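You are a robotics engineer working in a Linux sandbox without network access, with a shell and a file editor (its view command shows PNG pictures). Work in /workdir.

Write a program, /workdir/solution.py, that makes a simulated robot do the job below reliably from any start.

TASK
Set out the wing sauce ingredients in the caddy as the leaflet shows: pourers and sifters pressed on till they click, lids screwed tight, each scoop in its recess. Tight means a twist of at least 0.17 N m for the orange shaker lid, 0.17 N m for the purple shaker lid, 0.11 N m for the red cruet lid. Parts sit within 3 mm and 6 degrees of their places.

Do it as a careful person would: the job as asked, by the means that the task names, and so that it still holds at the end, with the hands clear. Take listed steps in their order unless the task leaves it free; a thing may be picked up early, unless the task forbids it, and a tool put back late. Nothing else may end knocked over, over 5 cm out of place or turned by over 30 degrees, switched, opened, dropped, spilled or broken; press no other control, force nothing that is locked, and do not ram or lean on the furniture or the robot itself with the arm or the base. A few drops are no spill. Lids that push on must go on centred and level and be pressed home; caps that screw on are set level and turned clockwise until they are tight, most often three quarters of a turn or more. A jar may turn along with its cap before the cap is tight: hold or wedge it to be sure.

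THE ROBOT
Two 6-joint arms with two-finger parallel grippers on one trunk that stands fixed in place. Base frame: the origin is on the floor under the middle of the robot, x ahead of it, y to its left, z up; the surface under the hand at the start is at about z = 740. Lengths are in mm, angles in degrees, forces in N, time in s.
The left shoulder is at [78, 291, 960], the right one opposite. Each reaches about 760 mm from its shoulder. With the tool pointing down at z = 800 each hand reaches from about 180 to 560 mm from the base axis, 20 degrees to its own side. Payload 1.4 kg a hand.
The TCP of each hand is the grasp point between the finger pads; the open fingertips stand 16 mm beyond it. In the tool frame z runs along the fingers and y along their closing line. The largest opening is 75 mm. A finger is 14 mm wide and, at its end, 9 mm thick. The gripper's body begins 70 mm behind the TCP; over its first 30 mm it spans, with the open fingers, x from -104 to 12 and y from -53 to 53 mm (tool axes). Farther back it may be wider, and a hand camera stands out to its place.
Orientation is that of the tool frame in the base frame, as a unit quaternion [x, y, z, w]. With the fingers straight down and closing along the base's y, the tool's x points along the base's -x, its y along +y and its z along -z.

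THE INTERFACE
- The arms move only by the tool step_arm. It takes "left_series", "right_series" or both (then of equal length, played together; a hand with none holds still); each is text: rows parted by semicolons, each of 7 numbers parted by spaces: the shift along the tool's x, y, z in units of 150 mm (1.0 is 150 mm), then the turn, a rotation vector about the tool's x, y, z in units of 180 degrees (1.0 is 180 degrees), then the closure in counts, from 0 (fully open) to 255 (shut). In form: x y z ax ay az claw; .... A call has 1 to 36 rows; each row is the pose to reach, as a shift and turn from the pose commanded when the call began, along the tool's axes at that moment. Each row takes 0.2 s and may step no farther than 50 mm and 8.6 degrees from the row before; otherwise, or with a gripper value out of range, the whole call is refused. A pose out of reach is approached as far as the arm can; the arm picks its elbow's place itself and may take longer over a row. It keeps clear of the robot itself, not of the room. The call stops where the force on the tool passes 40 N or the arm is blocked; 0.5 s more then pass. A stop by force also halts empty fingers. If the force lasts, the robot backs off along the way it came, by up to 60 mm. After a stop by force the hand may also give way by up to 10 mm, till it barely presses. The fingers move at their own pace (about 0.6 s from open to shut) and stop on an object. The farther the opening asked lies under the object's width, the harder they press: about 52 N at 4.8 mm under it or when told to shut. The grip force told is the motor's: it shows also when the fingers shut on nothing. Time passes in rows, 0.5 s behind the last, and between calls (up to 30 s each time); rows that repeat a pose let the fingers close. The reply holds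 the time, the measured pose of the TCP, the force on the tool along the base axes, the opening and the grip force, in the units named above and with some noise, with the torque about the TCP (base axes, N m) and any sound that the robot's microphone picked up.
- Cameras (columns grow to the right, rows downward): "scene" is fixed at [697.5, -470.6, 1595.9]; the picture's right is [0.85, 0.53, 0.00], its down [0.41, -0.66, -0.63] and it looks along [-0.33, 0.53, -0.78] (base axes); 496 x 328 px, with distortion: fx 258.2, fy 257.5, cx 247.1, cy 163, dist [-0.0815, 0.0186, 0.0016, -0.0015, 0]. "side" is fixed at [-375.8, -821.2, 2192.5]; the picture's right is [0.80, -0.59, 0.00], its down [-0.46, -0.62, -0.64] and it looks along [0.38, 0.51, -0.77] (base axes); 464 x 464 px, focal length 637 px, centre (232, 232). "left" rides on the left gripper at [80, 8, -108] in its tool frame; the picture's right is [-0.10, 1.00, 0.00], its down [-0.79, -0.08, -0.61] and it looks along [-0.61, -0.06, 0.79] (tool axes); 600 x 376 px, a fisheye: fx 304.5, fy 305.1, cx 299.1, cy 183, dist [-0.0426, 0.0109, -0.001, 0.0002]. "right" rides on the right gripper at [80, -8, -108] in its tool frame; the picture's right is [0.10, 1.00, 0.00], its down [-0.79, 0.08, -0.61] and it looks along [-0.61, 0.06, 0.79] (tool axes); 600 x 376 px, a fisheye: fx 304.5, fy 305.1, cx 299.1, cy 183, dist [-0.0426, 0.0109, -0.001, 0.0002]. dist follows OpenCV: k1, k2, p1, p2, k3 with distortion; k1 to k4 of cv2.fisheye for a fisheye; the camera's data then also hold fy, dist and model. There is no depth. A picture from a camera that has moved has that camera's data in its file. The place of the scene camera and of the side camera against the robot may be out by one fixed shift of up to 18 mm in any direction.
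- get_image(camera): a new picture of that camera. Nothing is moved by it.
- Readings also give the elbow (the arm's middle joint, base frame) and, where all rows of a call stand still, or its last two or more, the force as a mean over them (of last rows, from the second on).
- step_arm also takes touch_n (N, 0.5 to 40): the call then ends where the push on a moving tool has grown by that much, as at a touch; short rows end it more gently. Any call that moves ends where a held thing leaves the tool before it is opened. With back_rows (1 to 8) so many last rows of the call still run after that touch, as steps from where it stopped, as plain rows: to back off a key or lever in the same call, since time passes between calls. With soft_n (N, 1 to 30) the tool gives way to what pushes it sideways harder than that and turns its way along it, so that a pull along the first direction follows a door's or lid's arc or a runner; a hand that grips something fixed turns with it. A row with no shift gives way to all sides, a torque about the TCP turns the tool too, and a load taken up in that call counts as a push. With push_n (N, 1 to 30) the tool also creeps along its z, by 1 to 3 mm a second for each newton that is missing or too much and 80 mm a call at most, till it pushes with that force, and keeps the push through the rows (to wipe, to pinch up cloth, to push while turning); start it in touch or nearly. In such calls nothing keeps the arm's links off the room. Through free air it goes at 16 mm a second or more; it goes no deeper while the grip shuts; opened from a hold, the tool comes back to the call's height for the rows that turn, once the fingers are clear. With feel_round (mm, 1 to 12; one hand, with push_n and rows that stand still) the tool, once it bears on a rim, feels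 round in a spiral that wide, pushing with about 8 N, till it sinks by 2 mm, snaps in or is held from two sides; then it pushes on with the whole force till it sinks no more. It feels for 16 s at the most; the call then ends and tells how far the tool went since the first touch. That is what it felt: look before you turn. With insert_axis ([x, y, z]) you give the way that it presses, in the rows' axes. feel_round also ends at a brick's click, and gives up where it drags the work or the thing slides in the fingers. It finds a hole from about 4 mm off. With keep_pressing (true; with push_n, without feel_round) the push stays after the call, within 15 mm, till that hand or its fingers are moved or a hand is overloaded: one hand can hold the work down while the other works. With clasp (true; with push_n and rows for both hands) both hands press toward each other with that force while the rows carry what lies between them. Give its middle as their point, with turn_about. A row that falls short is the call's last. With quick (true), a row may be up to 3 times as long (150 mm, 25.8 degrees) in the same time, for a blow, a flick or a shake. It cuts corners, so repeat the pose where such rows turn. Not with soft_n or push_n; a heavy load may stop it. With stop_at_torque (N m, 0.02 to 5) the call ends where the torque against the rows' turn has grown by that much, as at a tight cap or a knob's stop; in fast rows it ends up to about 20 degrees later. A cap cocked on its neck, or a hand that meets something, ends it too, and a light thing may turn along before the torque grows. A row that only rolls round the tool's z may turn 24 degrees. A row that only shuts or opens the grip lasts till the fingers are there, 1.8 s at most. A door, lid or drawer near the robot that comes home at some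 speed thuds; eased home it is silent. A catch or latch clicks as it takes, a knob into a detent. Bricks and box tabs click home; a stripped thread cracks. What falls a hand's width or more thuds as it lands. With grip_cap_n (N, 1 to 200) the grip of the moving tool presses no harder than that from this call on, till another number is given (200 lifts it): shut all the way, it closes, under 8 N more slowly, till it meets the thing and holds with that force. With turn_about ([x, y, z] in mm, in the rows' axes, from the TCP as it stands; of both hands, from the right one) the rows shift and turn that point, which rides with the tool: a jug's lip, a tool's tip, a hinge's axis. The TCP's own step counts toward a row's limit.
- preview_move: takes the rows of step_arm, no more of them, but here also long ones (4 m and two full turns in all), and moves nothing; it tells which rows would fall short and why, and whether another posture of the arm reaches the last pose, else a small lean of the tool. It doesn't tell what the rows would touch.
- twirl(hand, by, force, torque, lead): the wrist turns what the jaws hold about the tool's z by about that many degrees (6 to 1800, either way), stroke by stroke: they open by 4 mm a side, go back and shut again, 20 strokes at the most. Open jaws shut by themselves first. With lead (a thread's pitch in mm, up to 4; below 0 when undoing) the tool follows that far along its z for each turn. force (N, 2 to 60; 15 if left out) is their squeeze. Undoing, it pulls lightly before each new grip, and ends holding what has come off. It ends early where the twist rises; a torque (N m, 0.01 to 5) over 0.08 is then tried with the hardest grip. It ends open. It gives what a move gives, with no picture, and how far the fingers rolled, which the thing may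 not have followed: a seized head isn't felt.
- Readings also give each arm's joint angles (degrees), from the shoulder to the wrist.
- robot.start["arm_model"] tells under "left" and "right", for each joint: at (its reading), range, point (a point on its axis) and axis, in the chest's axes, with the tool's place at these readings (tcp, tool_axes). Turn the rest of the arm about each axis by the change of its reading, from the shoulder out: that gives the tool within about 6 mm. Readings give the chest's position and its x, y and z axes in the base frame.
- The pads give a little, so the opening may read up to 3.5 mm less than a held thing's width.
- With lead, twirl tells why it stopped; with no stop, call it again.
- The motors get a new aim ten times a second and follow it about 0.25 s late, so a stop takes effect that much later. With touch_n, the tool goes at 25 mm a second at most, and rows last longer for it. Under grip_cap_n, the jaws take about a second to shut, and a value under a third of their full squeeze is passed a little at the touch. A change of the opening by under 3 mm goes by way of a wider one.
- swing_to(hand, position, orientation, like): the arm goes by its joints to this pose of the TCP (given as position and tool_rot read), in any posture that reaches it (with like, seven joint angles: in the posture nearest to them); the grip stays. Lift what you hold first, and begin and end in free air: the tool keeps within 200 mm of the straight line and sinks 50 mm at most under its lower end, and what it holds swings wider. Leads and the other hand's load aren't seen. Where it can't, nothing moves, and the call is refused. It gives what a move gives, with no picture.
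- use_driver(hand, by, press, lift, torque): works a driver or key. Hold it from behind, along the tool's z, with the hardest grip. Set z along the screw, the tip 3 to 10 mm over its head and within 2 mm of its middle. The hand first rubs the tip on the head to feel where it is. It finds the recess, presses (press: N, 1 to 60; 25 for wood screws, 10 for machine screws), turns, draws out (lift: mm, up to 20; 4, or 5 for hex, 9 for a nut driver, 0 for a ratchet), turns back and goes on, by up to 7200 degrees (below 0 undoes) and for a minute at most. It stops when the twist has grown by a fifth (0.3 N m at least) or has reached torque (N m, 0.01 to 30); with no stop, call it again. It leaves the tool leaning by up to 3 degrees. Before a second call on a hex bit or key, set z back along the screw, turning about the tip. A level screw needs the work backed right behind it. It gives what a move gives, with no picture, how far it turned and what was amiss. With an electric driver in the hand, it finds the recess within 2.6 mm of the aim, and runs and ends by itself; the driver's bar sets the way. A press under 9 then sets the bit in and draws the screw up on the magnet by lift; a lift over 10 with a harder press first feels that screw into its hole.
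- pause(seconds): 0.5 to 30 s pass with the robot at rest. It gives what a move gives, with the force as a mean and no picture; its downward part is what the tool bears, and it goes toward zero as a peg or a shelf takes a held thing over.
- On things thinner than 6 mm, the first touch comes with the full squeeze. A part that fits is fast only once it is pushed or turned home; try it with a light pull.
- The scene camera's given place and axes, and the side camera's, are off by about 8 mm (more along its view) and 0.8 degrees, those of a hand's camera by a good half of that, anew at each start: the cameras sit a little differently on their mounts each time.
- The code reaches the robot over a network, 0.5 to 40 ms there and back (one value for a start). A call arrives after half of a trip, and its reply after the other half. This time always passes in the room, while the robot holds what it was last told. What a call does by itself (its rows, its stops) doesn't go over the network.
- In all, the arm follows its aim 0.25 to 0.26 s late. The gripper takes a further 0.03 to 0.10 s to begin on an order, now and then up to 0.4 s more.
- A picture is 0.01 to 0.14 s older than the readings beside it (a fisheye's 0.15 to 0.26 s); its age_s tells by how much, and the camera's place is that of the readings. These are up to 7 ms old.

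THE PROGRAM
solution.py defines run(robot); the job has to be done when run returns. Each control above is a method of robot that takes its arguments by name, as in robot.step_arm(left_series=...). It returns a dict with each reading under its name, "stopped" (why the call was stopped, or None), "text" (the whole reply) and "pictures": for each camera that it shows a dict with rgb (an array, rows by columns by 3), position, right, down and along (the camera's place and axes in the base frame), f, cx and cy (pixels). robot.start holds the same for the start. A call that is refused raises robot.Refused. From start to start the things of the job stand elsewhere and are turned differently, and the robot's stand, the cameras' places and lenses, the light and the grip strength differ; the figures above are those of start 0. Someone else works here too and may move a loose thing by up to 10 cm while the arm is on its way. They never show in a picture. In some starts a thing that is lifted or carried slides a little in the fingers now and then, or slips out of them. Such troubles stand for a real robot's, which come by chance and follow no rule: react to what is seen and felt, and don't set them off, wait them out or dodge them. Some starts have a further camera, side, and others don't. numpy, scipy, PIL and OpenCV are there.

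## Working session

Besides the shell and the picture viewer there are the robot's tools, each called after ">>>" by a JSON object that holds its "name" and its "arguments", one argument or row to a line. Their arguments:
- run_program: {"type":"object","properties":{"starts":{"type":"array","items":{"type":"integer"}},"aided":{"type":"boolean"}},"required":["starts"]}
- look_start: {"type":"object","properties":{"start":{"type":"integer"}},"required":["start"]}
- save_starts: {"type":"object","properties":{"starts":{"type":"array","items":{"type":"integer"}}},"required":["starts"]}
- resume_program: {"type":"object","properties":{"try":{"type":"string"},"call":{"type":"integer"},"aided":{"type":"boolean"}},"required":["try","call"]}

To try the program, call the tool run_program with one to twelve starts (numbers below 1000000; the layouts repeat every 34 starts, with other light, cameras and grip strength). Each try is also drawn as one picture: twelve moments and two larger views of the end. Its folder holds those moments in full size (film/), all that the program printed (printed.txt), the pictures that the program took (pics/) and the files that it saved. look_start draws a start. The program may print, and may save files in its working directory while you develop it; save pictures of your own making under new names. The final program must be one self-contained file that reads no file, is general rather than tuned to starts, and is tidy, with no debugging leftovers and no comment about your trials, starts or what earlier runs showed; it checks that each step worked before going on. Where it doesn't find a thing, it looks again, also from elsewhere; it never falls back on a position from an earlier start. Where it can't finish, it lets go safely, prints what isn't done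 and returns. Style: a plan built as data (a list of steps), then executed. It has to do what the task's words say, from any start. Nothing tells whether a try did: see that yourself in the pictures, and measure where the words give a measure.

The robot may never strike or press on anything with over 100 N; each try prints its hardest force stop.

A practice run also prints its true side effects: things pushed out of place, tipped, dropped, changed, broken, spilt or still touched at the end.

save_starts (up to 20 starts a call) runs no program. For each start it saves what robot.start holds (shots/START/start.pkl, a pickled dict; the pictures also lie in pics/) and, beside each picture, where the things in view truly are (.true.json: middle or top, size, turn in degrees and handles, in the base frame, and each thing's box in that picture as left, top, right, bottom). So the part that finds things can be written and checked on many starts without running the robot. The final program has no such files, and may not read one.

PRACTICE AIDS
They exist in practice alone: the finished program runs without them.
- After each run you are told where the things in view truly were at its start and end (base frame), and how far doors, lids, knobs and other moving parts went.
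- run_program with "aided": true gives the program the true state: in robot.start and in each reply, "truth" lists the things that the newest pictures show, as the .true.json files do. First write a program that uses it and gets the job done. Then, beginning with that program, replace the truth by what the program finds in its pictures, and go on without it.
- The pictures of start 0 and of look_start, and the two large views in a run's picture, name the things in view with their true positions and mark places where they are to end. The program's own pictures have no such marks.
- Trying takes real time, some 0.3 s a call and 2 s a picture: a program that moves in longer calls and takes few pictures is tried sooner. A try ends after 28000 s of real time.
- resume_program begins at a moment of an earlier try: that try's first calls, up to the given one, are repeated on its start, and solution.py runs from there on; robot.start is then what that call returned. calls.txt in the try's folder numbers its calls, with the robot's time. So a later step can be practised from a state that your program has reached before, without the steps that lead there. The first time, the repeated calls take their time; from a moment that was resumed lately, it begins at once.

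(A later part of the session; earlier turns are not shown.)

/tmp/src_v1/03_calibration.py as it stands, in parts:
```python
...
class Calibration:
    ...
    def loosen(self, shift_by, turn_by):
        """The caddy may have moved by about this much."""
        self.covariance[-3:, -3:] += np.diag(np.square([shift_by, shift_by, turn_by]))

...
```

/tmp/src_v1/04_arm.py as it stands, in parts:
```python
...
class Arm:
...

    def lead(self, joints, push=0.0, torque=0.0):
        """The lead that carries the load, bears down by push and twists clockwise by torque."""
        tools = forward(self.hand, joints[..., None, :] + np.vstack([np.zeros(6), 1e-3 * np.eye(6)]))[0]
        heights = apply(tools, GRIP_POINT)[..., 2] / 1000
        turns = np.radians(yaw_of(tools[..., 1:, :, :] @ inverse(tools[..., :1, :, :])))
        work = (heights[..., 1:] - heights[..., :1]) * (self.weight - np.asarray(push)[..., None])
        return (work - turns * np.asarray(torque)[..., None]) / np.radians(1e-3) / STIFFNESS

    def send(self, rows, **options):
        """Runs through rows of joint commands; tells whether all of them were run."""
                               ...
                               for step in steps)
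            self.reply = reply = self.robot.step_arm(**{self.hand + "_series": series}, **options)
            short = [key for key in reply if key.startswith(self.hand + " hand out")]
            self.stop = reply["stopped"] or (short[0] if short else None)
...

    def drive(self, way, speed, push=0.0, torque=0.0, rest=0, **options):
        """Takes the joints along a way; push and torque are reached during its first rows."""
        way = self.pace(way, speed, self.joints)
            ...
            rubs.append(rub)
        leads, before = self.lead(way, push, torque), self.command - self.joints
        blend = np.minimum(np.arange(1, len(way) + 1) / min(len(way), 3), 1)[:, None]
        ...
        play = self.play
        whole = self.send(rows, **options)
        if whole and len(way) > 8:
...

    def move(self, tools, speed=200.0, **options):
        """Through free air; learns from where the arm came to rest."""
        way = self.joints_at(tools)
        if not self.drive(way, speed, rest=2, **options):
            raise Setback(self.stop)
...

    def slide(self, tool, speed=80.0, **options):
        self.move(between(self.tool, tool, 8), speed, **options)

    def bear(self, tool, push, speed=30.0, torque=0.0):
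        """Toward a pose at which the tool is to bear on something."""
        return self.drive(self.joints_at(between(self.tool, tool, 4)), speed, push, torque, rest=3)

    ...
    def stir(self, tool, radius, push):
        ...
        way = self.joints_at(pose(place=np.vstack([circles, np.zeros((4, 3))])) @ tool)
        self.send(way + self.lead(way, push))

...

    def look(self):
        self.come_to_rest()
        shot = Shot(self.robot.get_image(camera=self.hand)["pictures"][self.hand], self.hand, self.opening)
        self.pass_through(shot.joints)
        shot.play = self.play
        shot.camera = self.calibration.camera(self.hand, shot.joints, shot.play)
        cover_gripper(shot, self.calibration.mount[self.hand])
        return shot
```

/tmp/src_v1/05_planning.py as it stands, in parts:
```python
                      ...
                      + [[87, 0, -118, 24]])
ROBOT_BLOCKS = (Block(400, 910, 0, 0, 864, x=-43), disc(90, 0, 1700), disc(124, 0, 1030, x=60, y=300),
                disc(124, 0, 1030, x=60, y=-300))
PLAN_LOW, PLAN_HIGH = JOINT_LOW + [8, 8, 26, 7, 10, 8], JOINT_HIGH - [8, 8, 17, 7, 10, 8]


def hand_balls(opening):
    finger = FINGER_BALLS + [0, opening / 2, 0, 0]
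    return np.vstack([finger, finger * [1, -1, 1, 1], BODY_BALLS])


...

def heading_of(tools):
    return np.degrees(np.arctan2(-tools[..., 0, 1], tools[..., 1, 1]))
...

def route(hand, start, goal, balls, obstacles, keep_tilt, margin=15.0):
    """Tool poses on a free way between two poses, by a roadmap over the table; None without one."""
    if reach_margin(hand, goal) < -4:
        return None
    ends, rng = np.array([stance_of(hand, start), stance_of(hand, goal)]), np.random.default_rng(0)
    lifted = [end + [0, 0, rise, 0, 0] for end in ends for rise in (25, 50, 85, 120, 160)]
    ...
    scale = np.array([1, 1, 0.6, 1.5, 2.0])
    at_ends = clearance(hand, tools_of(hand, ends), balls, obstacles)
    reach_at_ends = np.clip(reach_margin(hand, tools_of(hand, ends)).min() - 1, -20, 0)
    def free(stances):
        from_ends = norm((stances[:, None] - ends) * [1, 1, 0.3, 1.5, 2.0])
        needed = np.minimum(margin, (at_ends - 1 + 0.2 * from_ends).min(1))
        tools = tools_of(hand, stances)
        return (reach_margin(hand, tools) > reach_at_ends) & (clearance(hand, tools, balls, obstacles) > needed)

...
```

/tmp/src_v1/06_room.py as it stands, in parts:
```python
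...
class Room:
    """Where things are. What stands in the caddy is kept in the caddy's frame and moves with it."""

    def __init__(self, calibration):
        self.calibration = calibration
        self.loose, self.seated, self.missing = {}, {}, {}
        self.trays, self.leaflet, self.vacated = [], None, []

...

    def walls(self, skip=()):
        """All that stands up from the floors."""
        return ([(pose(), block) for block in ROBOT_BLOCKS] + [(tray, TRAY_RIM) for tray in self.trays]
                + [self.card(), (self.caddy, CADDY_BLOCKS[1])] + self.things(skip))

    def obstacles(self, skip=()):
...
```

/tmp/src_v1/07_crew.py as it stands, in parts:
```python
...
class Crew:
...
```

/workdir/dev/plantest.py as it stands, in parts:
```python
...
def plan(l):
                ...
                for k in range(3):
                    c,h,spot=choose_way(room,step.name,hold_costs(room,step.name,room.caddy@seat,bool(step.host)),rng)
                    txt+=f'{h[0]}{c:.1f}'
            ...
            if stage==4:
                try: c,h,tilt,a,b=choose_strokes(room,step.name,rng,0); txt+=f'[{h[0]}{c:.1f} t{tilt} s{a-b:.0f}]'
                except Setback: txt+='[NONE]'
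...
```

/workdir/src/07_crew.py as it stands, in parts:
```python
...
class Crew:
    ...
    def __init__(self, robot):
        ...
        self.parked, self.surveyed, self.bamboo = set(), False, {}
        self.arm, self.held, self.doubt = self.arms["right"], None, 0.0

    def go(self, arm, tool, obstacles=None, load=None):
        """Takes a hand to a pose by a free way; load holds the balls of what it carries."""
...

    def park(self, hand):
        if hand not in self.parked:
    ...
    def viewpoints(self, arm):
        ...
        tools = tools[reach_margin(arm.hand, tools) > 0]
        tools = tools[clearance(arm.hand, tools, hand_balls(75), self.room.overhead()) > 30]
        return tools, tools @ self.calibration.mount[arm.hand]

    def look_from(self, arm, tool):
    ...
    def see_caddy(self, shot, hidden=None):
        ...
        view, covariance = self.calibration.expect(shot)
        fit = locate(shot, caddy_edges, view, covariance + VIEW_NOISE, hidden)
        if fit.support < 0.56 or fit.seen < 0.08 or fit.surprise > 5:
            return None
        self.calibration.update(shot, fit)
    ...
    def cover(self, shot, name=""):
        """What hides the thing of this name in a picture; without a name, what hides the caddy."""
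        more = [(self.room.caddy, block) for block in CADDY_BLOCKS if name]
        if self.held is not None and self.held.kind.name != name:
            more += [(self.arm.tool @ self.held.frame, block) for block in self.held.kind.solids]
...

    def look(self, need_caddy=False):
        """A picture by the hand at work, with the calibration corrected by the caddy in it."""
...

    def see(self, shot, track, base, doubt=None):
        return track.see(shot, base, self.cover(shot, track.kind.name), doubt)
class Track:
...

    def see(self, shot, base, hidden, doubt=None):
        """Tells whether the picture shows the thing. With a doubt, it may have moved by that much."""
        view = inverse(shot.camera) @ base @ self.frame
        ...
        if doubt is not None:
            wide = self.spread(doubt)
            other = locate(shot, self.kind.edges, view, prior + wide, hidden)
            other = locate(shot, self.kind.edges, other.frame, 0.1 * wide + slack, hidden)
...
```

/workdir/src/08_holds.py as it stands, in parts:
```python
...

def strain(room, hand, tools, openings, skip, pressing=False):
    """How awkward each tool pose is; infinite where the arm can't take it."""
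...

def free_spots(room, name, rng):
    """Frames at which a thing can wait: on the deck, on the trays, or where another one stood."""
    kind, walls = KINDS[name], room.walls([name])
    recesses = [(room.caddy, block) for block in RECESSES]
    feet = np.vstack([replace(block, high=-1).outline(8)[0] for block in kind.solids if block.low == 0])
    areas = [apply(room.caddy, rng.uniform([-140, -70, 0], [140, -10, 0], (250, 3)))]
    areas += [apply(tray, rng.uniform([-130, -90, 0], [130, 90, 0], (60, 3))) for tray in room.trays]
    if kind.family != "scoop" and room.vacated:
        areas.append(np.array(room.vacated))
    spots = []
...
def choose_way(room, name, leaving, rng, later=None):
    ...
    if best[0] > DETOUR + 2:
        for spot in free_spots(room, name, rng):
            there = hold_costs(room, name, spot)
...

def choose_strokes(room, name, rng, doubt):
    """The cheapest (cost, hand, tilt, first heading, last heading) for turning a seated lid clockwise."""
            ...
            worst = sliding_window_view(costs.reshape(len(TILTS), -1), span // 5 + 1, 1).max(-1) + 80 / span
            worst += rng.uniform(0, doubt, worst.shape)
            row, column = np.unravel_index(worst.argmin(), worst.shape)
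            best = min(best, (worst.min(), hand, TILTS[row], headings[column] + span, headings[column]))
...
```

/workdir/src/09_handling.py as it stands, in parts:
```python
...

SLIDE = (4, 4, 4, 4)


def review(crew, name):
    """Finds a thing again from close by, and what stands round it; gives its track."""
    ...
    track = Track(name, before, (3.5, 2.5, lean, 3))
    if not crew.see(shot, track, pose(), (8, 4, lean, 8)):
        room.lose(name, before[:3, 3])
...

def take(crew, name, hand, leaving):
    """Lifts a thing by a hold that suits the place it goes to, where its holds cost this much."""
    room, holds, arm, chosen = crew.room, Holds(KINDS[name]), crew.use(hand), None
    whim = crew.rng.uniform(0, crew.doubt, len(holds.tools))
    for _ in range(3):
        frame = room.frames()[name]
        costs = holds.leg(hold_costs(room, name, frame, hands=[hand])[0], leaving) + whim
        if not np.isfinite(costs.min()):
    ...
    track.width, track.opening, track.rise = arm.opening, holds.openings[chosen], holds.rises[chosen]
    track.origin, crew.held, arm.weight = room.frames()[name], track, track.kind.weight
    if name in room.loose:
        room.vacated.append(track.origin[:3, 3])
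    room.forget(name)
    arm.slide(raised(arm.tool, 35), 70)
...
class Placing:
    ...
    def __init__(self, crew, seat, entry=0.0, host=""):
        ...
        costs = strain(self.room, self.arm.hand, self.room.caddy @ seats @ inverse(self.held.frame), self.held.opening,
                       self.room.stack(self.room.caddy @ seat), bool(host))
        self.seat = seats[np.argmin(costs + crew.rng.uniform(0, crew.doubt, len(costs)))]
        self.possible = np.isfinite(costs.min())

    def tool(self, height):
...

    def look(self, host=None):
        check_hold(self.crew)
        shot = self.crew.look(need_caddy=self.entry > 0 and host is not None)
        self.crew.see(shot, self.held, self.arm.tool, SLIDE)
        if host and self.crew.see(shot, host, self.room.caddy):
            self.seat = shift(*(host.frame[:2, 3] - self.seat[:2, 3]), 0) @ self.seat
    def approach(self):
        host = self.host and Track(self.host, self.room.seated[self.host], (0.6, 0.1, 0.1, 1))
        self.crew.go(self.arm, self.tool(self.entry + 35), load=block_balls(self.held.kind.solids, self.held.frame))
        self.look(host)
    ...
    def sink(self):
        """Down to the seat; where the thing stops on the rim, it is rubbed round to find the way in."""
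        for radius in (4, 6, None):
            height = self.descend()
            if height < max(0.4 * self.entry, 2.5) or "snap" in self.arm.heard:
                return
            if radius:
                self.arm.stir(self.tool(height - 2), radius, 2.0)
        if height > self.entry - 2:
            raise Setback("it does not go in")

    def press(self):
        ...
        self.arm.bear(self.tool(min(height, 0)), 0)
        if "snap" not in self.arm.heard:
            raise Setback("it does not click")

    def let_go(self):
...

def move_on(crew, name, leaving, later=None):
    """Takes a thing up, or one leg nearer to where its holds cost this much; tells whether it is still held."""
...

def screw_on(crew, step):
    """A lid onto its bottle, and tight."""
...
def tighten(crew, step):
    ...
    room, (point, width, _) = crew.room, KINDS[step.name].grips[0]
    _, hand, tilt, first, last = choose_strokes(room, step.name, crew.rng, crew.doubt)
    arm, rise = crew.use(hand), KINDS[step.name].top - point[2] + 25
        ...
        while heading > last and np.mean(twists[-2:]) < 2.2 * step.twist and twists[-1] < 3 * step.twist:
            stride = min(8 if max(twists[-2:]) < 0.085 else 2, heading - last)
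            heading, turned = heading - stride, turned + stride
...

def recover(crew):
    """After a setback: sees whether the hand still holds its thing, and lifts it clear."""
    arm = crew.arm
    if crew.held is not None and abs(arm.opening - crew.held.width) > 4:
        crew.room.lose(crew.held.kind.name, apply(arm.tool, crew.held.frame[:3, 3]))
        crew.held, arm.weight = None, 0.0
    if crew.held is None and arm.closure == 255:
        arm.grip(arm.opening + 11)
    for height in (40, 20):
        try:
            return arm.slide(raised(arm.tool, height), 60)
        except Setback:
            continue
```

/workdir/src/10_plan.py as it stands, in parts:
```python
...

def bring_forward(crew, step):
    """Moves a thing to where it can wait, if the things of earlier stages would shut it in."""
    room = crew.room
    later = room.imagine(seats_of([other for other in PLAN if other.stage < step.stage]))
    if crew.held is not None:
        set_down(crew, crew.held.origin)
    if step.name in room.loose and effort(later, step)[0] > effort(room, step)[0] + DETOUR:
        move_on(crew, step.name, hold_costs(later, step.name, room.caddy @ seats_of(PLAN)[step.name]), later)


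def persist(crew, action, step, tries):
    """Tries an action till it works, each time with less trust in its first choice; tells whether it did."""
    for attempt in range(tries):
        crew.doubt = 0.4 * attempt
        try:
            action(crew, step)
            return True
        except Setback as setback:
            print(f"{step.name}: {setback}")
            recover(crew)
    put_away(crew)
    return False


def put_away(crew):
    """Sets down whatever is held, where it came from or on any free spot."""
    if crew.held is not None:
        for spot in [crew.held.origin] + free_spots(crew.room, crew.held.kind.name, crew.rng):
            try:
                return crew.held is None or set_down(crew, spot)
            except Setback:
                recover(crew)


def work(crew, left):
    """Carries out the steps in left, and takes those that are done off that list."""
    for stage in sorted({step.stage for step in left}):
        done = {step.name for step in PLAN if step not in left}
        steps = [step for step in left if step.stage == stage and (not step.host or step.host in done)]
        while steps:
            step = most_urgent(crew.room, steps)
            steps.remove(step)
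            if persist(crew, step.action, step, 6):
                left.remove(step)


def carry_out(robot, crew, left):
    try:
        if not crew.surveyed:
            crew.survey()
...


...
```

```bash
cd /workdir && PYTHONPATH=$PYTHONPATH:/workdir/tools python3 - <<'E'
from sub import *
sub('src/05_planning.py',
'''ROBOT_BLOCKS = (Block(400, 910, 0, 0, 864, x=-43), disc(90, 0, 1700), disc(124, 0, 1030, x=60, y=300),
                disc(124, 0, 1030, x=60, y=-300))
''','''NO_LOAD = np.zeros((0, 4))
ROBOT_BLOCKS = (Block(400, 910, 0, 0, 865, x=-34), disc(90, 0, 1700), disc(134, 0, 1020, x=60, y=300),
                disc(134, 0, 1020, x=60, y=-300))
''',
'''def hand_balls(opening):
    finger = FINGER_BALLS + [0, opening / 2, 0, 0]
    return np.vstack([finger, finger * [1, -1, 1, 1], BODY_BALLS])
''','''def hand_balls(opening, more=NO_LOAD):
    finger = np.vstack([FINGER_BALLS, more]) + [0, opening / 2, 0, 0]
    return np.vstack([finger, finger * [1, -1, 1, 1], BODY_BALLS])
''',
'''def heading_of(tools):''','''def body_clearance(calibration, hand, tools, opening, load=NO_LOAD):
    """The arm's distance from the robot's body, reckoned as its guard does: by the readings, with plump fingers."""
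    wanted = np.nan_to_num(joints_for(hand, tools))
    readings = np.nan_to_num(2 * wanted - joints_for(hand, calibration.tool(hand, wanted, 0)))
    balls = np.vstack([hand_balls(opening, [[-62, 11, -34, 18]]), load])
    return clearance(hand, forward(hand, readings)[0], balls, [(pose(), block) for block in ROBOT_BLOCKS])


def heading_of(tools):''',
'''def route(hand, start, goal, balls, obstacles, keep_tilt, margin=15.0):
    """Tool poses on a free way between two poses, by a roadmap over the table; None without one."""
    if reach_margin(hand, goal) < -4:
        return None
''','''def route(hand, start, goal, gaps, keep_tilt, margin=15.0):
    """Tool poses on a free way between two poses, by a roadmap over the table; None without one.

    gaps gives two clearances for each of many poses: from the room and from the robot's body.
    """
    if reach_margin(hand, goal) < -8:
        return None
''',
"at_ends = clearance(hand, tools_of(hand, ends), balls, obstacles)","at_ends = gaps(tools_of(hand, ends))[:, None]",
"(at_ends - 1 + 0.2 * from_ends).min(1))","(at_ends - 1 + 0.2 * from_ends).min(-1))",
"(clearance(hand, tools, balls, obstacles) > needed)","(gaps(tools) > needed).all(0)")
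sub('src/06_room.py',
'''        self.trays, self.leaflet, self.vacated = [], None, []''','''        self.trays, self.leaflet, self.vacated, self.barred = [], None, [], []''',
'''        return ([(pose(), block) for block in ROBOT_BLOCKS] + [(tray, TRAY_RIM) for tray in self.trays]
                + [self.card(), (self.caddy, CADDY_BLOCKS[1])] + self.things(skip))
''','''        return self.rims() + [self.card(), (self.caddy, CADDY_BLOCKS[1])] + self.things(skip)
''',
'''    def walls(self, skip=()):''','''    def rims(self):
        return [(tray, TRAY_RIM) for tray in self.trays]

    def walls(self, skip=()):''',
'''    """Where things are. What stands in the caddy is kept in the caddy's frame and moves with it."""''',
'''    """Where things are. What stands in the caddy is kept in the caddy's frame and moves with it.

    barred lists the (hand, tool pose) pairs that have led to a setback in the step at hand.
    """''')
sub('src/07_crew.py',
'''        self.arm, self.held, self.doubt = self.arms["right"], None, 0.0
''','''        self.arm, self.held, self.goal, self.caddy_lost = self.arms["right"], None, None, False
''')
between('src/07_crew.py','    def go(self','    def park(','''    def go(self, arm, tool, obstacles=None):
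        """Takes a hand, with what it carries, to a pose by a free way."""
        obstacles = obstacles or (self.room.obstacles() if self.surveyed else self.room.overhead())
        opening = max(arm.opening, 75 * (1 - arm.closure / 255))
        load = block_balls(self.held.kind.solids, self.held.frame) if self.held and arm is self.arm else NO_LOAD

        def gaps(tools):
            return np.array([clearance(arm.hand, tools, np.vstack([hand_balls(opening), load]), obstacles),
                             body_clearance(self.calibration, arm.hand, tools, opening, load)])
        self.goal = arm.hand, tool
        way = route(arm.hand, arm.tool, tool, gaps, len(load) > 0)
        if way is None:
            raise Setback("there is no free way")
        self.parked.discard(arm.hand)
        arm.move(way)

''')
sub('src/07_crew.py',
'''        tools = tools[clearance(arm.hand, tools, hand_balls(75), self.room.overhead()) > 30]
''','''        tools = tools[clearance(arm.hand, tools, hand_balls(75), self.room.overhead()) > 30]
        tools = tools[body_clearance(self.calibration, arm.hand, tools, 75) > 25]
''',
'''        fit = locate(shot, caddy_edges, view, covariance + VIEW_NOISE, hidden)
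''','''        fit = locate(shot, caddy_edges, view, covariance + VIEW_NOISE, hidden)
        shot.caddy_shown = fit.seen
''',
'''        more = [(self.room.caddy, block) for block in CADDY_BLOCKS if name]
''','''        more = [(raised(self.room.caddy, -1.5), block) for block in CADDY_BLOCKS] + self.room.rims() if name else []
''')
between('src/07_crew.py','    def look(self, need','    def see(self, shot, track','''    def look(self):
        """A picture by the hand at work, with the calibration corrected by the caddy in it."""
        shot = self.arm.look()
        hidden = self.cover(shot)
        if self.see_caddy(shot, hidden) is None and shot.caddy_shown > 0.3:
            before = copy(self.calibration)
            self.calibration.loosen(6, 2)
            if self.see_caddy(shot, hidden) is None:
                self.calibration.covariance, self.caddy_lost = before.covariance, True
                raise Setback("the caddy does not show where it should be")
        return shot

    def refind_caddy(self):
        """Looks at the caddy from above, wherever it has gone."""
        tools, cameras = self.viewpoints(self.arm)
        shown = np.minimum(self.arm.lens.quality(apply(self.room.caddy, 1.4 * CADDY_CORNERS), cameras), 0.7).mean(1)
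        for tool in tools[np.argsort(-shown)[:20:5]]:
            shot = self.look_from(self.arm, tool)
            fit = self.see_caddy(shot, self.cover(shot))
            if fit is None and (fit := find_caddy(shot)) is not None:
                found = shot.camera @ fit.frame
                self.calibration.state[-3:] = *found[:2, 3], yaw_of(found)
                self.calibration.loosen(20, 5)
                fit = self.see_caddy(shot, self.cover(shot))
            if fit is not None:
                self.caddy_lost = False
                return
        raise Setback("the caddy is not in sight")

''')
sub('src/03_calibration.py',"self.covariance[-3:, -3:] += np.diag(np.square([shift_by, shift_by, turn_by]))",
 "self.covariance = self.covariance + np.diag(np.r_[0 * self.sigma[3:], shift_by, shift_by, turn_by] ** 2)")
sub('src/07_crew.py',"            before = copy(self.calibration)\n","            before = self.calibration.covariance\n","= before.covariance, True","= before, True",
'''    def see(self, shot, base, hidden, doubt=None):
        """Tells whether the picture shows the thing. With a doubt, it may have moved by that much."""''',
'''    def sliding(self):
        """How a thing that is kept in the tool's frame may slide between the pads, as a covariance."""
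        tool = inverse(self.frame)
        (x, y, z), pivot = tool[:3, :3].T, apply(tool, GRIP_POINT)
        ways = np.array([np.r_[5 * x, 0, 0, 0], np.r_[5 * z, 0, 0, 0], np.r_[np.radians(5) * np.cross(pivot, y), 5 * y]])
        return ways.T @ ways

    def see(self, shot, base, hidden, doubt=None):
        """Tells whether the picture shows the thing. With a doubt or a covariance, it may have moved by that much."""''',
"            wide = self.spread(doubt)\n","            wide = doubt if np.ndim(doubt) == 2 else self.spread(doubt)\n")
sub('src/04_arm.py',
'''            self.reply = reply = self.robot.step_arm(**{self.hand + "_series": series}, **options)
''','''            try:
                reply = self.robot.step_arm(**{self.hand + "_series": series})
            except self.robot.Refused as refusal:
                raise Setback(str(refusal)) from refusal
''',
"def send(self, rows, **options):","def send(self, rows):",
"torque=0.0, rest=0, **options):","torque=0.0, rest=0):","self.send(rows, **options)","self.send(rows)",
"speed=200.0, **options):","speed=200.0):","rest=2, **options)","rest=2)","speed=80.0, **options):","speed=80.0):","8), speed, **options)","8), speed)")
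# the twist lead is not used
sub('src/04_arm.py',
'''    def lead(self, joints, push=0.0, torque=0.0):
        """The lead that carries the load, bears down by push and twists clockwise by torque."""''','''    def lead(self, joints, push=0.0):
        """The lead that carries the load and bears down by push."""''',
'''        turns = np.radians(yaw_of(tools[..., 1:, :, :] @ inverse(tools[..., :1, :, :])))
        work = (heights[..., 1:] - heights[..., :1]) * (self.weight - np.asarray(push)[..., None])
        return (work - turns * np.asarray(torque)[..., None]) / np.radians(1e-3) / STIFFNESS
''','''        return (heights[..., 1:] - heights[..., :1]) * (self.weight - push) / np.radians(1e-3) / STIFFNESS
''',
"def drive(self, way, speed, push=0.0, torque=0.0, rest=0):","def drive(self, way, speed, push=0.0, rest=0):",
"push and torque are reached during","push is reached during","self.lead(way, push, torque)","self.lead(way, push)",
"def bear(self, tool, push, speed=30.0, torque=0.0):","def bear(self, tool, push, speed=30.0):","speed, push, torque, rest=3)","speed, push, rest=3)")

between('src/08_holds.py','def strain(','def free_spots(','''def strain(room, hand, tools, openings, skip, exacting=False, slack=0.0):
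    """How awkward each tool pose is; infinite where the arm can't take it, even with this much slack."""
    reach = np.minimum(reach_margin(hand, tools), reach_margin(hand, raised(tools, 50)))
    costs, openings = np.full(len(tools), np.inf), np.broadcast_to(openings, len(tools))
    for opening in np.unique(openings[reach > -3.5 - slack]):
        chosen = (reach > -3.5 - slack) & (openings == opening)
        able, balls = tools[chosen], hand_balls(opening)
        tips = np.median(apply(able, balls[:2, :3])[..., 2].min(1)) - balls[0, 3]
        steps = [(frame, block) for frame, block in room.floors() if frame[2, 3] + block.high > tips + 5]
        gap = np.minimum(clearance(hand, able, balls, room.walls(skip) + steps, 25.0),
                         clearance(hand, able, BODY_BALLS, room.floors(), 25.0) + 2)
        body = body_clearance(room.calibration, hand, able, opening)
        sight = clearance(hand, able, SIGHT_BALLS, room.things(skip) + [(room.caddy, CADDY_BLOCKS[1])], 0.0)
        heading, tilt = stance_of(hand, able)[:, 3:].T
        costs[chosen] = (np.where(np.minimum(gap - 1, body + 8) > -slack, 50 / (np.maximum(gap, 0) + 2) ** 2, np.inf)
                         + 2 * (np.maximum(15 - body, 0) / 15) ** 2 + 1.5 * np.clip(-sight / 8, 0, 1)
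                         + (np.maximum(6 - reach[chosen], 0) / 8) ** 2 + 0.3 * (heading / 90) ** 2
                         + (1.5 if exacting else 0.6) * ((tilt - 8) / 45) ** 2)
    for barred in (tool for barred_hand, tool in room.barred if barred_hand == hand):
        costs += 2 * np.exp(-(((tools - barred)[:, :3] / [0.6, 0.6, 0.6, 80]) ** 2).sum((1, 2)))
    return costs


def hold_costs(room, name, frame, exacting=False, hands=SIDE):
    """For each hand, the cost of each hold on a thing that stands at this frame; exacting where it has to fit there."""
    holds, skip = Holds(KINDS[name]), [name] + room.stack(frame)
    return np.array([strain(room, hand, frame @ holds.tools, holds.openings, skip, exacting)
                     + holds.costs * (5 if exacting else 1) for hand in hands])


''')
sub('src/08_holds.py',
'''def free_spots(room, name, rng):
    """Frames at which a thing can wait: on the deck, on the trays, or where another one stood."""
    kind, walls = KINDS[name], room.walls([name])
''','''def free_spots(room, name, rng, for_long=False):
    """Frames at which a thing can wait: on the deck, on the trays, or where another one stood."""
    kind, walls = KINDS[name], room.walls([name]) + [(shift(20, 0, 0), ROBOT_BLOCKS[0])]
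''',
'''(250, 3)))]
''','''(250, 3)))]
    if for_long and kind.family == "scoop":
        areas = [[]]
''',
"for spot in free_spots(room, name, rng):","for spot in free_spots(room, name, rng, later is not None):",
"def choose_strokes(room, name, rng, doubt):","def choose_strokes(room, name):",
"            worst += rng.uniform(0, doubt, worst.shape)\n","")

sub('src/09_handling.py',"SLIDE = (4, 4, 4, 4)\n\n\n","\n",
"    if not crew.see(shot, track, pose(), (8, 4, lean, 8)):","    if not crew.see(shot, track, pose(), (8, 4, 4 if name in room.seated else lean, 8)):",
"    whim = crew.rng.uniform(0, crew.doubt, len(holds.tools))\n","",", leaving) + whim",", leaving)",
'''    track.origin, crew.held, arm.weight = room.frames()[name], track, track.kind.weight
    if name in room.loose:
        room.vacated.append(track.origin[:3, 3])
''','''    track.origin, track.setbacks, crew.held, arm.weight = room.loose.get(name), 0, track, track.kind.weight
    if track.origin is not None:
        room.vacated.append(track.origin[:3, 3])
''',
'''                       self.room.stack(self.room.caddy @ seat), bool(host))
        self.seat = seats[np.argmin(costs + crew.rng.uniform(0, crew.doubt, len(costs)))]
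        self.possible = np.isfinite(costs.min())
''','''                       self.room.stack(self.room.caddy @ seat), slack=3.0)
        self.seat, self.possible = seats[costs.argmin()], np.isfinite(costs.min())
''',
'''        shot = self.crew.look(need_caddy=self.entry > 0 and host is not None)
        self.crew.see(shot, self.held, self.arm.tool, SLIDE)
''','''        shot = self.crew.look()
        self.crew.see(shot, self.held, self.arm.tool, self.held.sliding())
''',"def look(self, host=None):","def look(self, host):",
"(0.6, 0.1, 0.1, 1))","(0.8, 0.1, 0.1, 1))",
"self.tool(self.entry + 35), load=block_balls(self.held.kind.solids, self.held.frame))","self.tool(self.entry + 35))",
'''        for radius in (4, 6, None):
            height = self.descend()
            if height < max(0.4 * self.entry, 2.5) or "snap" in self.arm.heard:
                return
            if radius:
                self.arm.stir(self.tool(height - 2), radius, 2.0)
        if height > self.entry - 2:
            raise Setback("it does not go in")
''','''        deep = np.clip(0.45 * self.entry, 2.5, 6)
        for radius in (5, 8):
            height = self.descend()
            if height < deep or "snap" in self.arm.heard:
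                return
            self.arm.stir(self.tool(height - 2), radius, 2.0)
        if self.descend() > deep + 1 and "snap" not in self.arm.heard:
            raise Setback("it does not go in")
''',
'''        if "snap" not in self.arm.heard:
            raise Setback("it does not click")
''','',
"choose_strokes(room, step.name, crew.rng, crew.doubt)","choose_strokes(room, step.name)",
"stride = min(8 if max(twists[-2:]) < 0.085 else 2, heading - last)","stride = min(12 if max(twists[-2:]) < 0.085 else 3, heading - last)")
between('src/09_handling.py','def move_on(','def screw_on(','''def put_away(crew):
    """Sets down whatever is held, where it came from or on any free spot."""
    if crew.held is None:
        return
    origins = [] if crew.held.origin is None else [crew.held.origin]
    for spot in origins + free_spots(crew.room, crew.held.kind.name, crew.rng):
        try:
            return crew.held is None or set_down(crew, spot)
        except Setback:
            if crew.arm.push > 1.5 or crew.arm.stop or crew.held is None:
                recover(crew)
    raise Setback("there is no place to set it down")


def move_on(crew, name, leaving, later=None):
    """Takes a thing up, or one leg nearer to where its holds cost this much; tells whether it is still held."""
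    if name not in crew.room.frames():
        crew.search(name)
    cost, hand, spot = choose_way(crew.room, name, leaving, crew.rng, later)
    if not np.isfinite(cost):
        raise Setback("no hand can bring it there")
    costs = leaving if spot is None else hold_costs(crew.room, name, spot)
    take(crew, name, hand, costs[list(SIDE).index(hand)])
    if spot is not None:
        set_down(crew, spot)
    return spot is None


def bring(crew, step):
    """Fetches the step's thing and lowers it to its seat; gives the placing, with the thing still held."""
    room, exacting = crew.room, KINDS[step.name].family != "bottle"
    for _ in range(4):
        seat = step.seat(room.seated)
        if crew.held is not None or move_on(crew, step.name, hold_costs(room, step.name, room.caddy @ seat, exacting)):
            placing = Placing(crew, seat, step.entry, step.host)
            if not placing.possible:
                crew.held.setbacks += 1
                raise Setback("the hold does not suit the seat")
            placing.approach()
            crew.arm.heard = ""
            placing.sink()
            return placing
    raise Setback("it does not get to its seat")


def leave(crew, step, placing):
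    """Lets go of a thing on its seat and looks at it; tells how far its feet are off, or None if it does not show."""
    frame, seat = placing.let_go(), placing.seat
    crew.room.seated[step.name] = seat
    placing.withdraw()
    track = Track(step.name, pose(rz(yaw_of(frame)), seat[:3, 3]), (1, 0.5, 0.3, 2))
    if not crew.see(crew.look(), track, crew.room.caddy, (3, 4, 3, 3)):
        if track.shown > 0.6 and track.support < 0.4:
            crew.room.lose(step.name, apply(crew.room.caddy, seat[:3, 3]))
            raise Setback("it is not on its seat")
        return None
    feet = np.array([[block.x, block.y, 0] for block in track.kind.solids if block.low == 0])
    miss = norm(apply(track.frame, feet) - apply(seat, feet)).max()
    crew.room.seated[step.name] = track.frame if miss > 3.5 else pose(rz(yaw_of(track.frame)), [*track.frame[:2, 3], seat[2, 3]])
    return miss


def set_in(crew, step):
    """A bottle into its well, or a scoop into its recess."""
    miss = leave(crew, step, bring(crew, step))
    if miss is not None and miss > (8 if KINDS[step.name].family == "bottle" else 3.5):
        raise Setback("it does not sit right")


def press_on(crew, step):
    """A pourer or a sifter onto its bottle, till it clicks."""
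    placing = bring(crew, step)
    placing.press()
    leave(crew, step, placing)
    if "snap" not in crew.arm.heard:
        raise Setback("it does not click")


''')
between('src/09_handling.py','def recover(',None,'''def recover(crew):
    """After a setback: sees whether the hand still holds its thing, and takes it clear."""
    arm = crew.arm
    if crew.held is not None and abs(arm.opening - crew.held.width) > 4:
        crew.room.lose(crew.held.kind.name, apply(arm.tool, crew.held.frame[:3, 3]))
        crew.held, crew.goal, arm.weight = None, None, 0.0
    if crew.held is None and arm.closure == 255:
        arm.grip(arm.opening + 11)
    if body_clearance(crew.calibration, arm.hand, arm.tool[None], arm.opening)[0] < 10:
        ways = ((25, 0, 30), (30, 0, 0), (0, 0, 20))
    else:
        ways = ((0, 0, 40), (0, 0, 20), 30 * unit(shoulder(arm.hand) - arm.tool[:3, 3]))
    for way in ways:
        try:
            return arm.slide(shift(*way) @ arm.tool, 60)
        except Setback:
            continue
''')
between('src/10_plan.py','def bring_forward(','def work(','''def bring_forward(crew, step):
    """Moves a thing to where it can wait, if the things of earlier stages would shut it in."""
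    room = crew.room
    later = room.imagine(seats_of([other for other in PLAN if other.stage < step.stage]))
    put_away(crew)
    if step.name in room.loose and effort(later, step)[0] > effort(room, step)[0] + DETOUR:
        move_on(crew, step.name, hold_costs(later, step.name, room.caddy @ seats_of(PLAN)[step.name], True), later)


def persist(crew, action, step, tries):
    """Tries an action till it works, keeping away from the poses that failed; tells whether it did."""
    crew.room.barred.clear()
    for _ in range(tries):
        try:
            if crew.caddy_lost or (crew.held is not None and crew.held.setbacks > 1):
                put_away(crew)
            if crew.caddy_lost:
                crew.refind_caddy()
            action(crew, step)
            return True
        except Setback as setback:
            print(f"{step.name}: {setback}")
            recover(crew)
            if crew.goal is not None:
                crew.room.barred.append(crew.goal)
            if crew.held is not None:
                crew.held.setbacks += 1
    put_away(crew)
    return False


''')
sub('src/10_plan.py',"            if persist(crew, step.action, step, 6):","            if persist(crew, step.action, step, 7):",
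'''        print(f"Stopping: {trouble}")
        put_away(crew)
''','''        print(f"Stopping: {trouble}")
''')
sub('dev/plantest.py',"choose_strokes(room,step.name,rng,0)","choose_strokes(room,step.name)","room.caddy@seat,bool(step.host))","room.caddy@seat,step.stage>1)")
E
python3 build.py lib && cd dev && for l in 0 19; do OMP_NUM_THREADS=1 python3 plantest.py $l & done; wait
```

```text
layout 0 n=16 caddy [371.44 162.21 -90.98]
  garlic:l0.5 vinega:l0.1 soy:l0.2 ginger:l0.3 maple:l0.2 blue:l1.5 beige:l0.8 yellow:r1.2 white:l0.5 orange:l0.5[l1.5 t0 s80] purple:r0.5[l1.5 t20 s80] red:r0.5[l1.0 t20 s120] hTB:l2.4 hts:r0.5 ts:r2.5 TB:r7.2>l0.3  (35s)
layout 19 n=16 caddy [494.52 114.14 -91.29]
  forward white sifter 12.0 4.5 -> 7.9 left [459.72 154.76 758.  ]
  ginger:l0.2 garlic:l0.4 vinega:l0.3 soy:l0.2 maple:l0.6 blue:r3.2>l0.3 beige:r4.3>l0.4 white:l0.7 yellow:r2.7 red:r0.9[r1.9 t41 s80] purple:r4.2[l2.7 t32 s60] orange:r2.7[l4.8 t32 s40] hTB:l0.9 hts:r0.6 ts:r0.5 TB:r0.2  (47s)
```

```bash
cd /workdir && PYTHONPATH=$PYTHONPATH:/workdir/tools python3 - <<'E'
from sub import *
between('src/09_handling.py','def put_away(','def move_on(','''def put_away(crew):
    """Sets down whatever is held, where it came from or on any free spot."""
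    if crew.held is None:
        return
    origins = [] if crew.held.origin is None else [crew.held.origin]
    for spot in origins + free_spots(crew.room, crew.held.kind.name, crew.rng):
        try:
            if Placing(crew, inverse(crew.room.caddy) @ spot).possible:
                set_down(crew, spot)
        except Setback:
            recover(crew)
        if crew.held is None:
            return
    raise Setback("there is no place to set it down")


''')
E
./py <<'E'
import os
from layouts import truth
for f in sorted(glob.glob('rooms/*.pkl'),key=lambda f:int(os.path.basename(f)[:-4])):
    st,mount,loose,trays,leaf=pickle.load(open(f,'rb')); l=int(os.path.basename(f)[:-4])
    print(l,st[-3:].round(0),[(t[:2,3].round(0),round(float(yaw_of(t)))) for t in trays],None if leaf is None else (leaf[:2,3].round(0),round(float(yaw_of(leaf)))),len(loose))
print([(l,truth(l)['bamboo caddy']['centre'][:2],truth(l)['bamboo caddy']['yaw']) for l in range(34)])
E
```

```text
0 [371. 162. -91.] [(array([ 398., -152.]), 0), (array([394., 479.]), 0)] (array([616., 121.]), 0) 16
1 [500.  21. -89.] [(array([ 513., -293.]), 1), (array([473., 320.]), 2)] (array([685.,  69.]), 1) 16
2 [372.  30. -88.] [(array([ 410., -296.]), 1), (array([392., 338.]), 2)] (array([615.,  71.]), 0) 16
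3 [521.  50.  86.] [(array([ 503., -255.]), 0), (array([506., 374.]), 0)] (array([708.,  91.]), 2) 16
4 [441. 212. -89.] [(array([ 452., -103.]), 1), (array([446., 525.]), 1)] (array([672., 234.]), -3) 16
7 [395. 115. -89.] [(array([ 409., -202.]), 1), (array([396., 434.]), 1)] (array([630., 158.]), -1) 16
8 [472.  72. 181.] [(array([ 494., -253.]), 1), (array([488., 379.]), 1)] (array([697.,  82.]), -3) 16
9 [436. 218.   6.] [(array([ 410., -107.]), 0), (array([413., 526.]), -1)] (array([644., 226.]), -1) 16
12 [405.  40. -10.] [(array([ 386., -313.]), -1), (array([401., 327.]), 178)] (array([623.,  14.]), 0) 13
19 [495. 114. -91.] [(array([ 522., -208.]), 0), (array([520., 449.]), 0)] (array([737.,  94.]), 1) 16
20 [438. 163. -80.] [(array([ 458., -155.]), -1), (array([466., 471.]), 0)] (array([687., 173.]), 1) 16
26 [491.  72. -90.] [(array([ 511., -260.]), 0), (array([514., 372.]), 0)] (array([732.,  54.]), 0) 16
29 [455. 151. -91.] [(array([ 453., -167.]), 179), (array([464., 459.]), 176)] (array([684., 106.]), 2) 16
32 [539. 142. -84.] [(array([ 493., -171.]), 178), (array([517., 460.]), -2)] (array([729., 187.]), -3) 16
33 [504. 166. 164.] [(array([ 504., -173.]), -2), (array([524., 474.]), 177)] (array([748., 125.]), -2) 16
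[(0, [380.0, 159.0], -91.0), (1, [500.0, 10.0], -90.0), (2, [375.0, 22.0], -89.0), (3, [526.0, 48.0], 86.0), (4, [450.0, 210.0], -90.0), (5, [328.0, 116.0], -91.0), (6, [395.0, 75.0], -89.0), (7, [400.0, 110.0], -90.0), (8, [487.0, 65.0], -180.0), (9, [429.0, 219.0], 6.0), (10, [350.0, 210.0], -90.0), (11, [332.0, 170.0], -91.0), (12, [413.0, 46.0], -9.0), (13, [400.0, 110.0], -90.0), (14, [400.0, 60.0], -90.0), (15, [400.0, 60.0], -90.0), (16, [388.0, 144.0], -179.0), (17, [337.0, 64.0], -100.0), (18, [400.0, 160.0], -90.0), (19, [483.0, 112.0], -91.0), (20, [431.0, 163.0], -79.0), (21, [400.0, 110.0], -90.0), (22, [450.0, 60.0], -90.0), (23, [344.0, 29.0], -91.0), (24, [387.0, 214.0], 92.0), (25, [400.0, 60.0], -90.0), (26, [485.0, 74.0], -89.0), (27, [455.0, 159.0], -89.0), (28, [350.0, 60.0], -90.0), (29, [450.0, 160.0], -90.0), (30, [350.0, 110.0], -90.0), (31, [400.0, 160.0], -90.0), (32, [540.0, 157.0], -82.0), (33, [496.0, 181.0], 166.0)]
```

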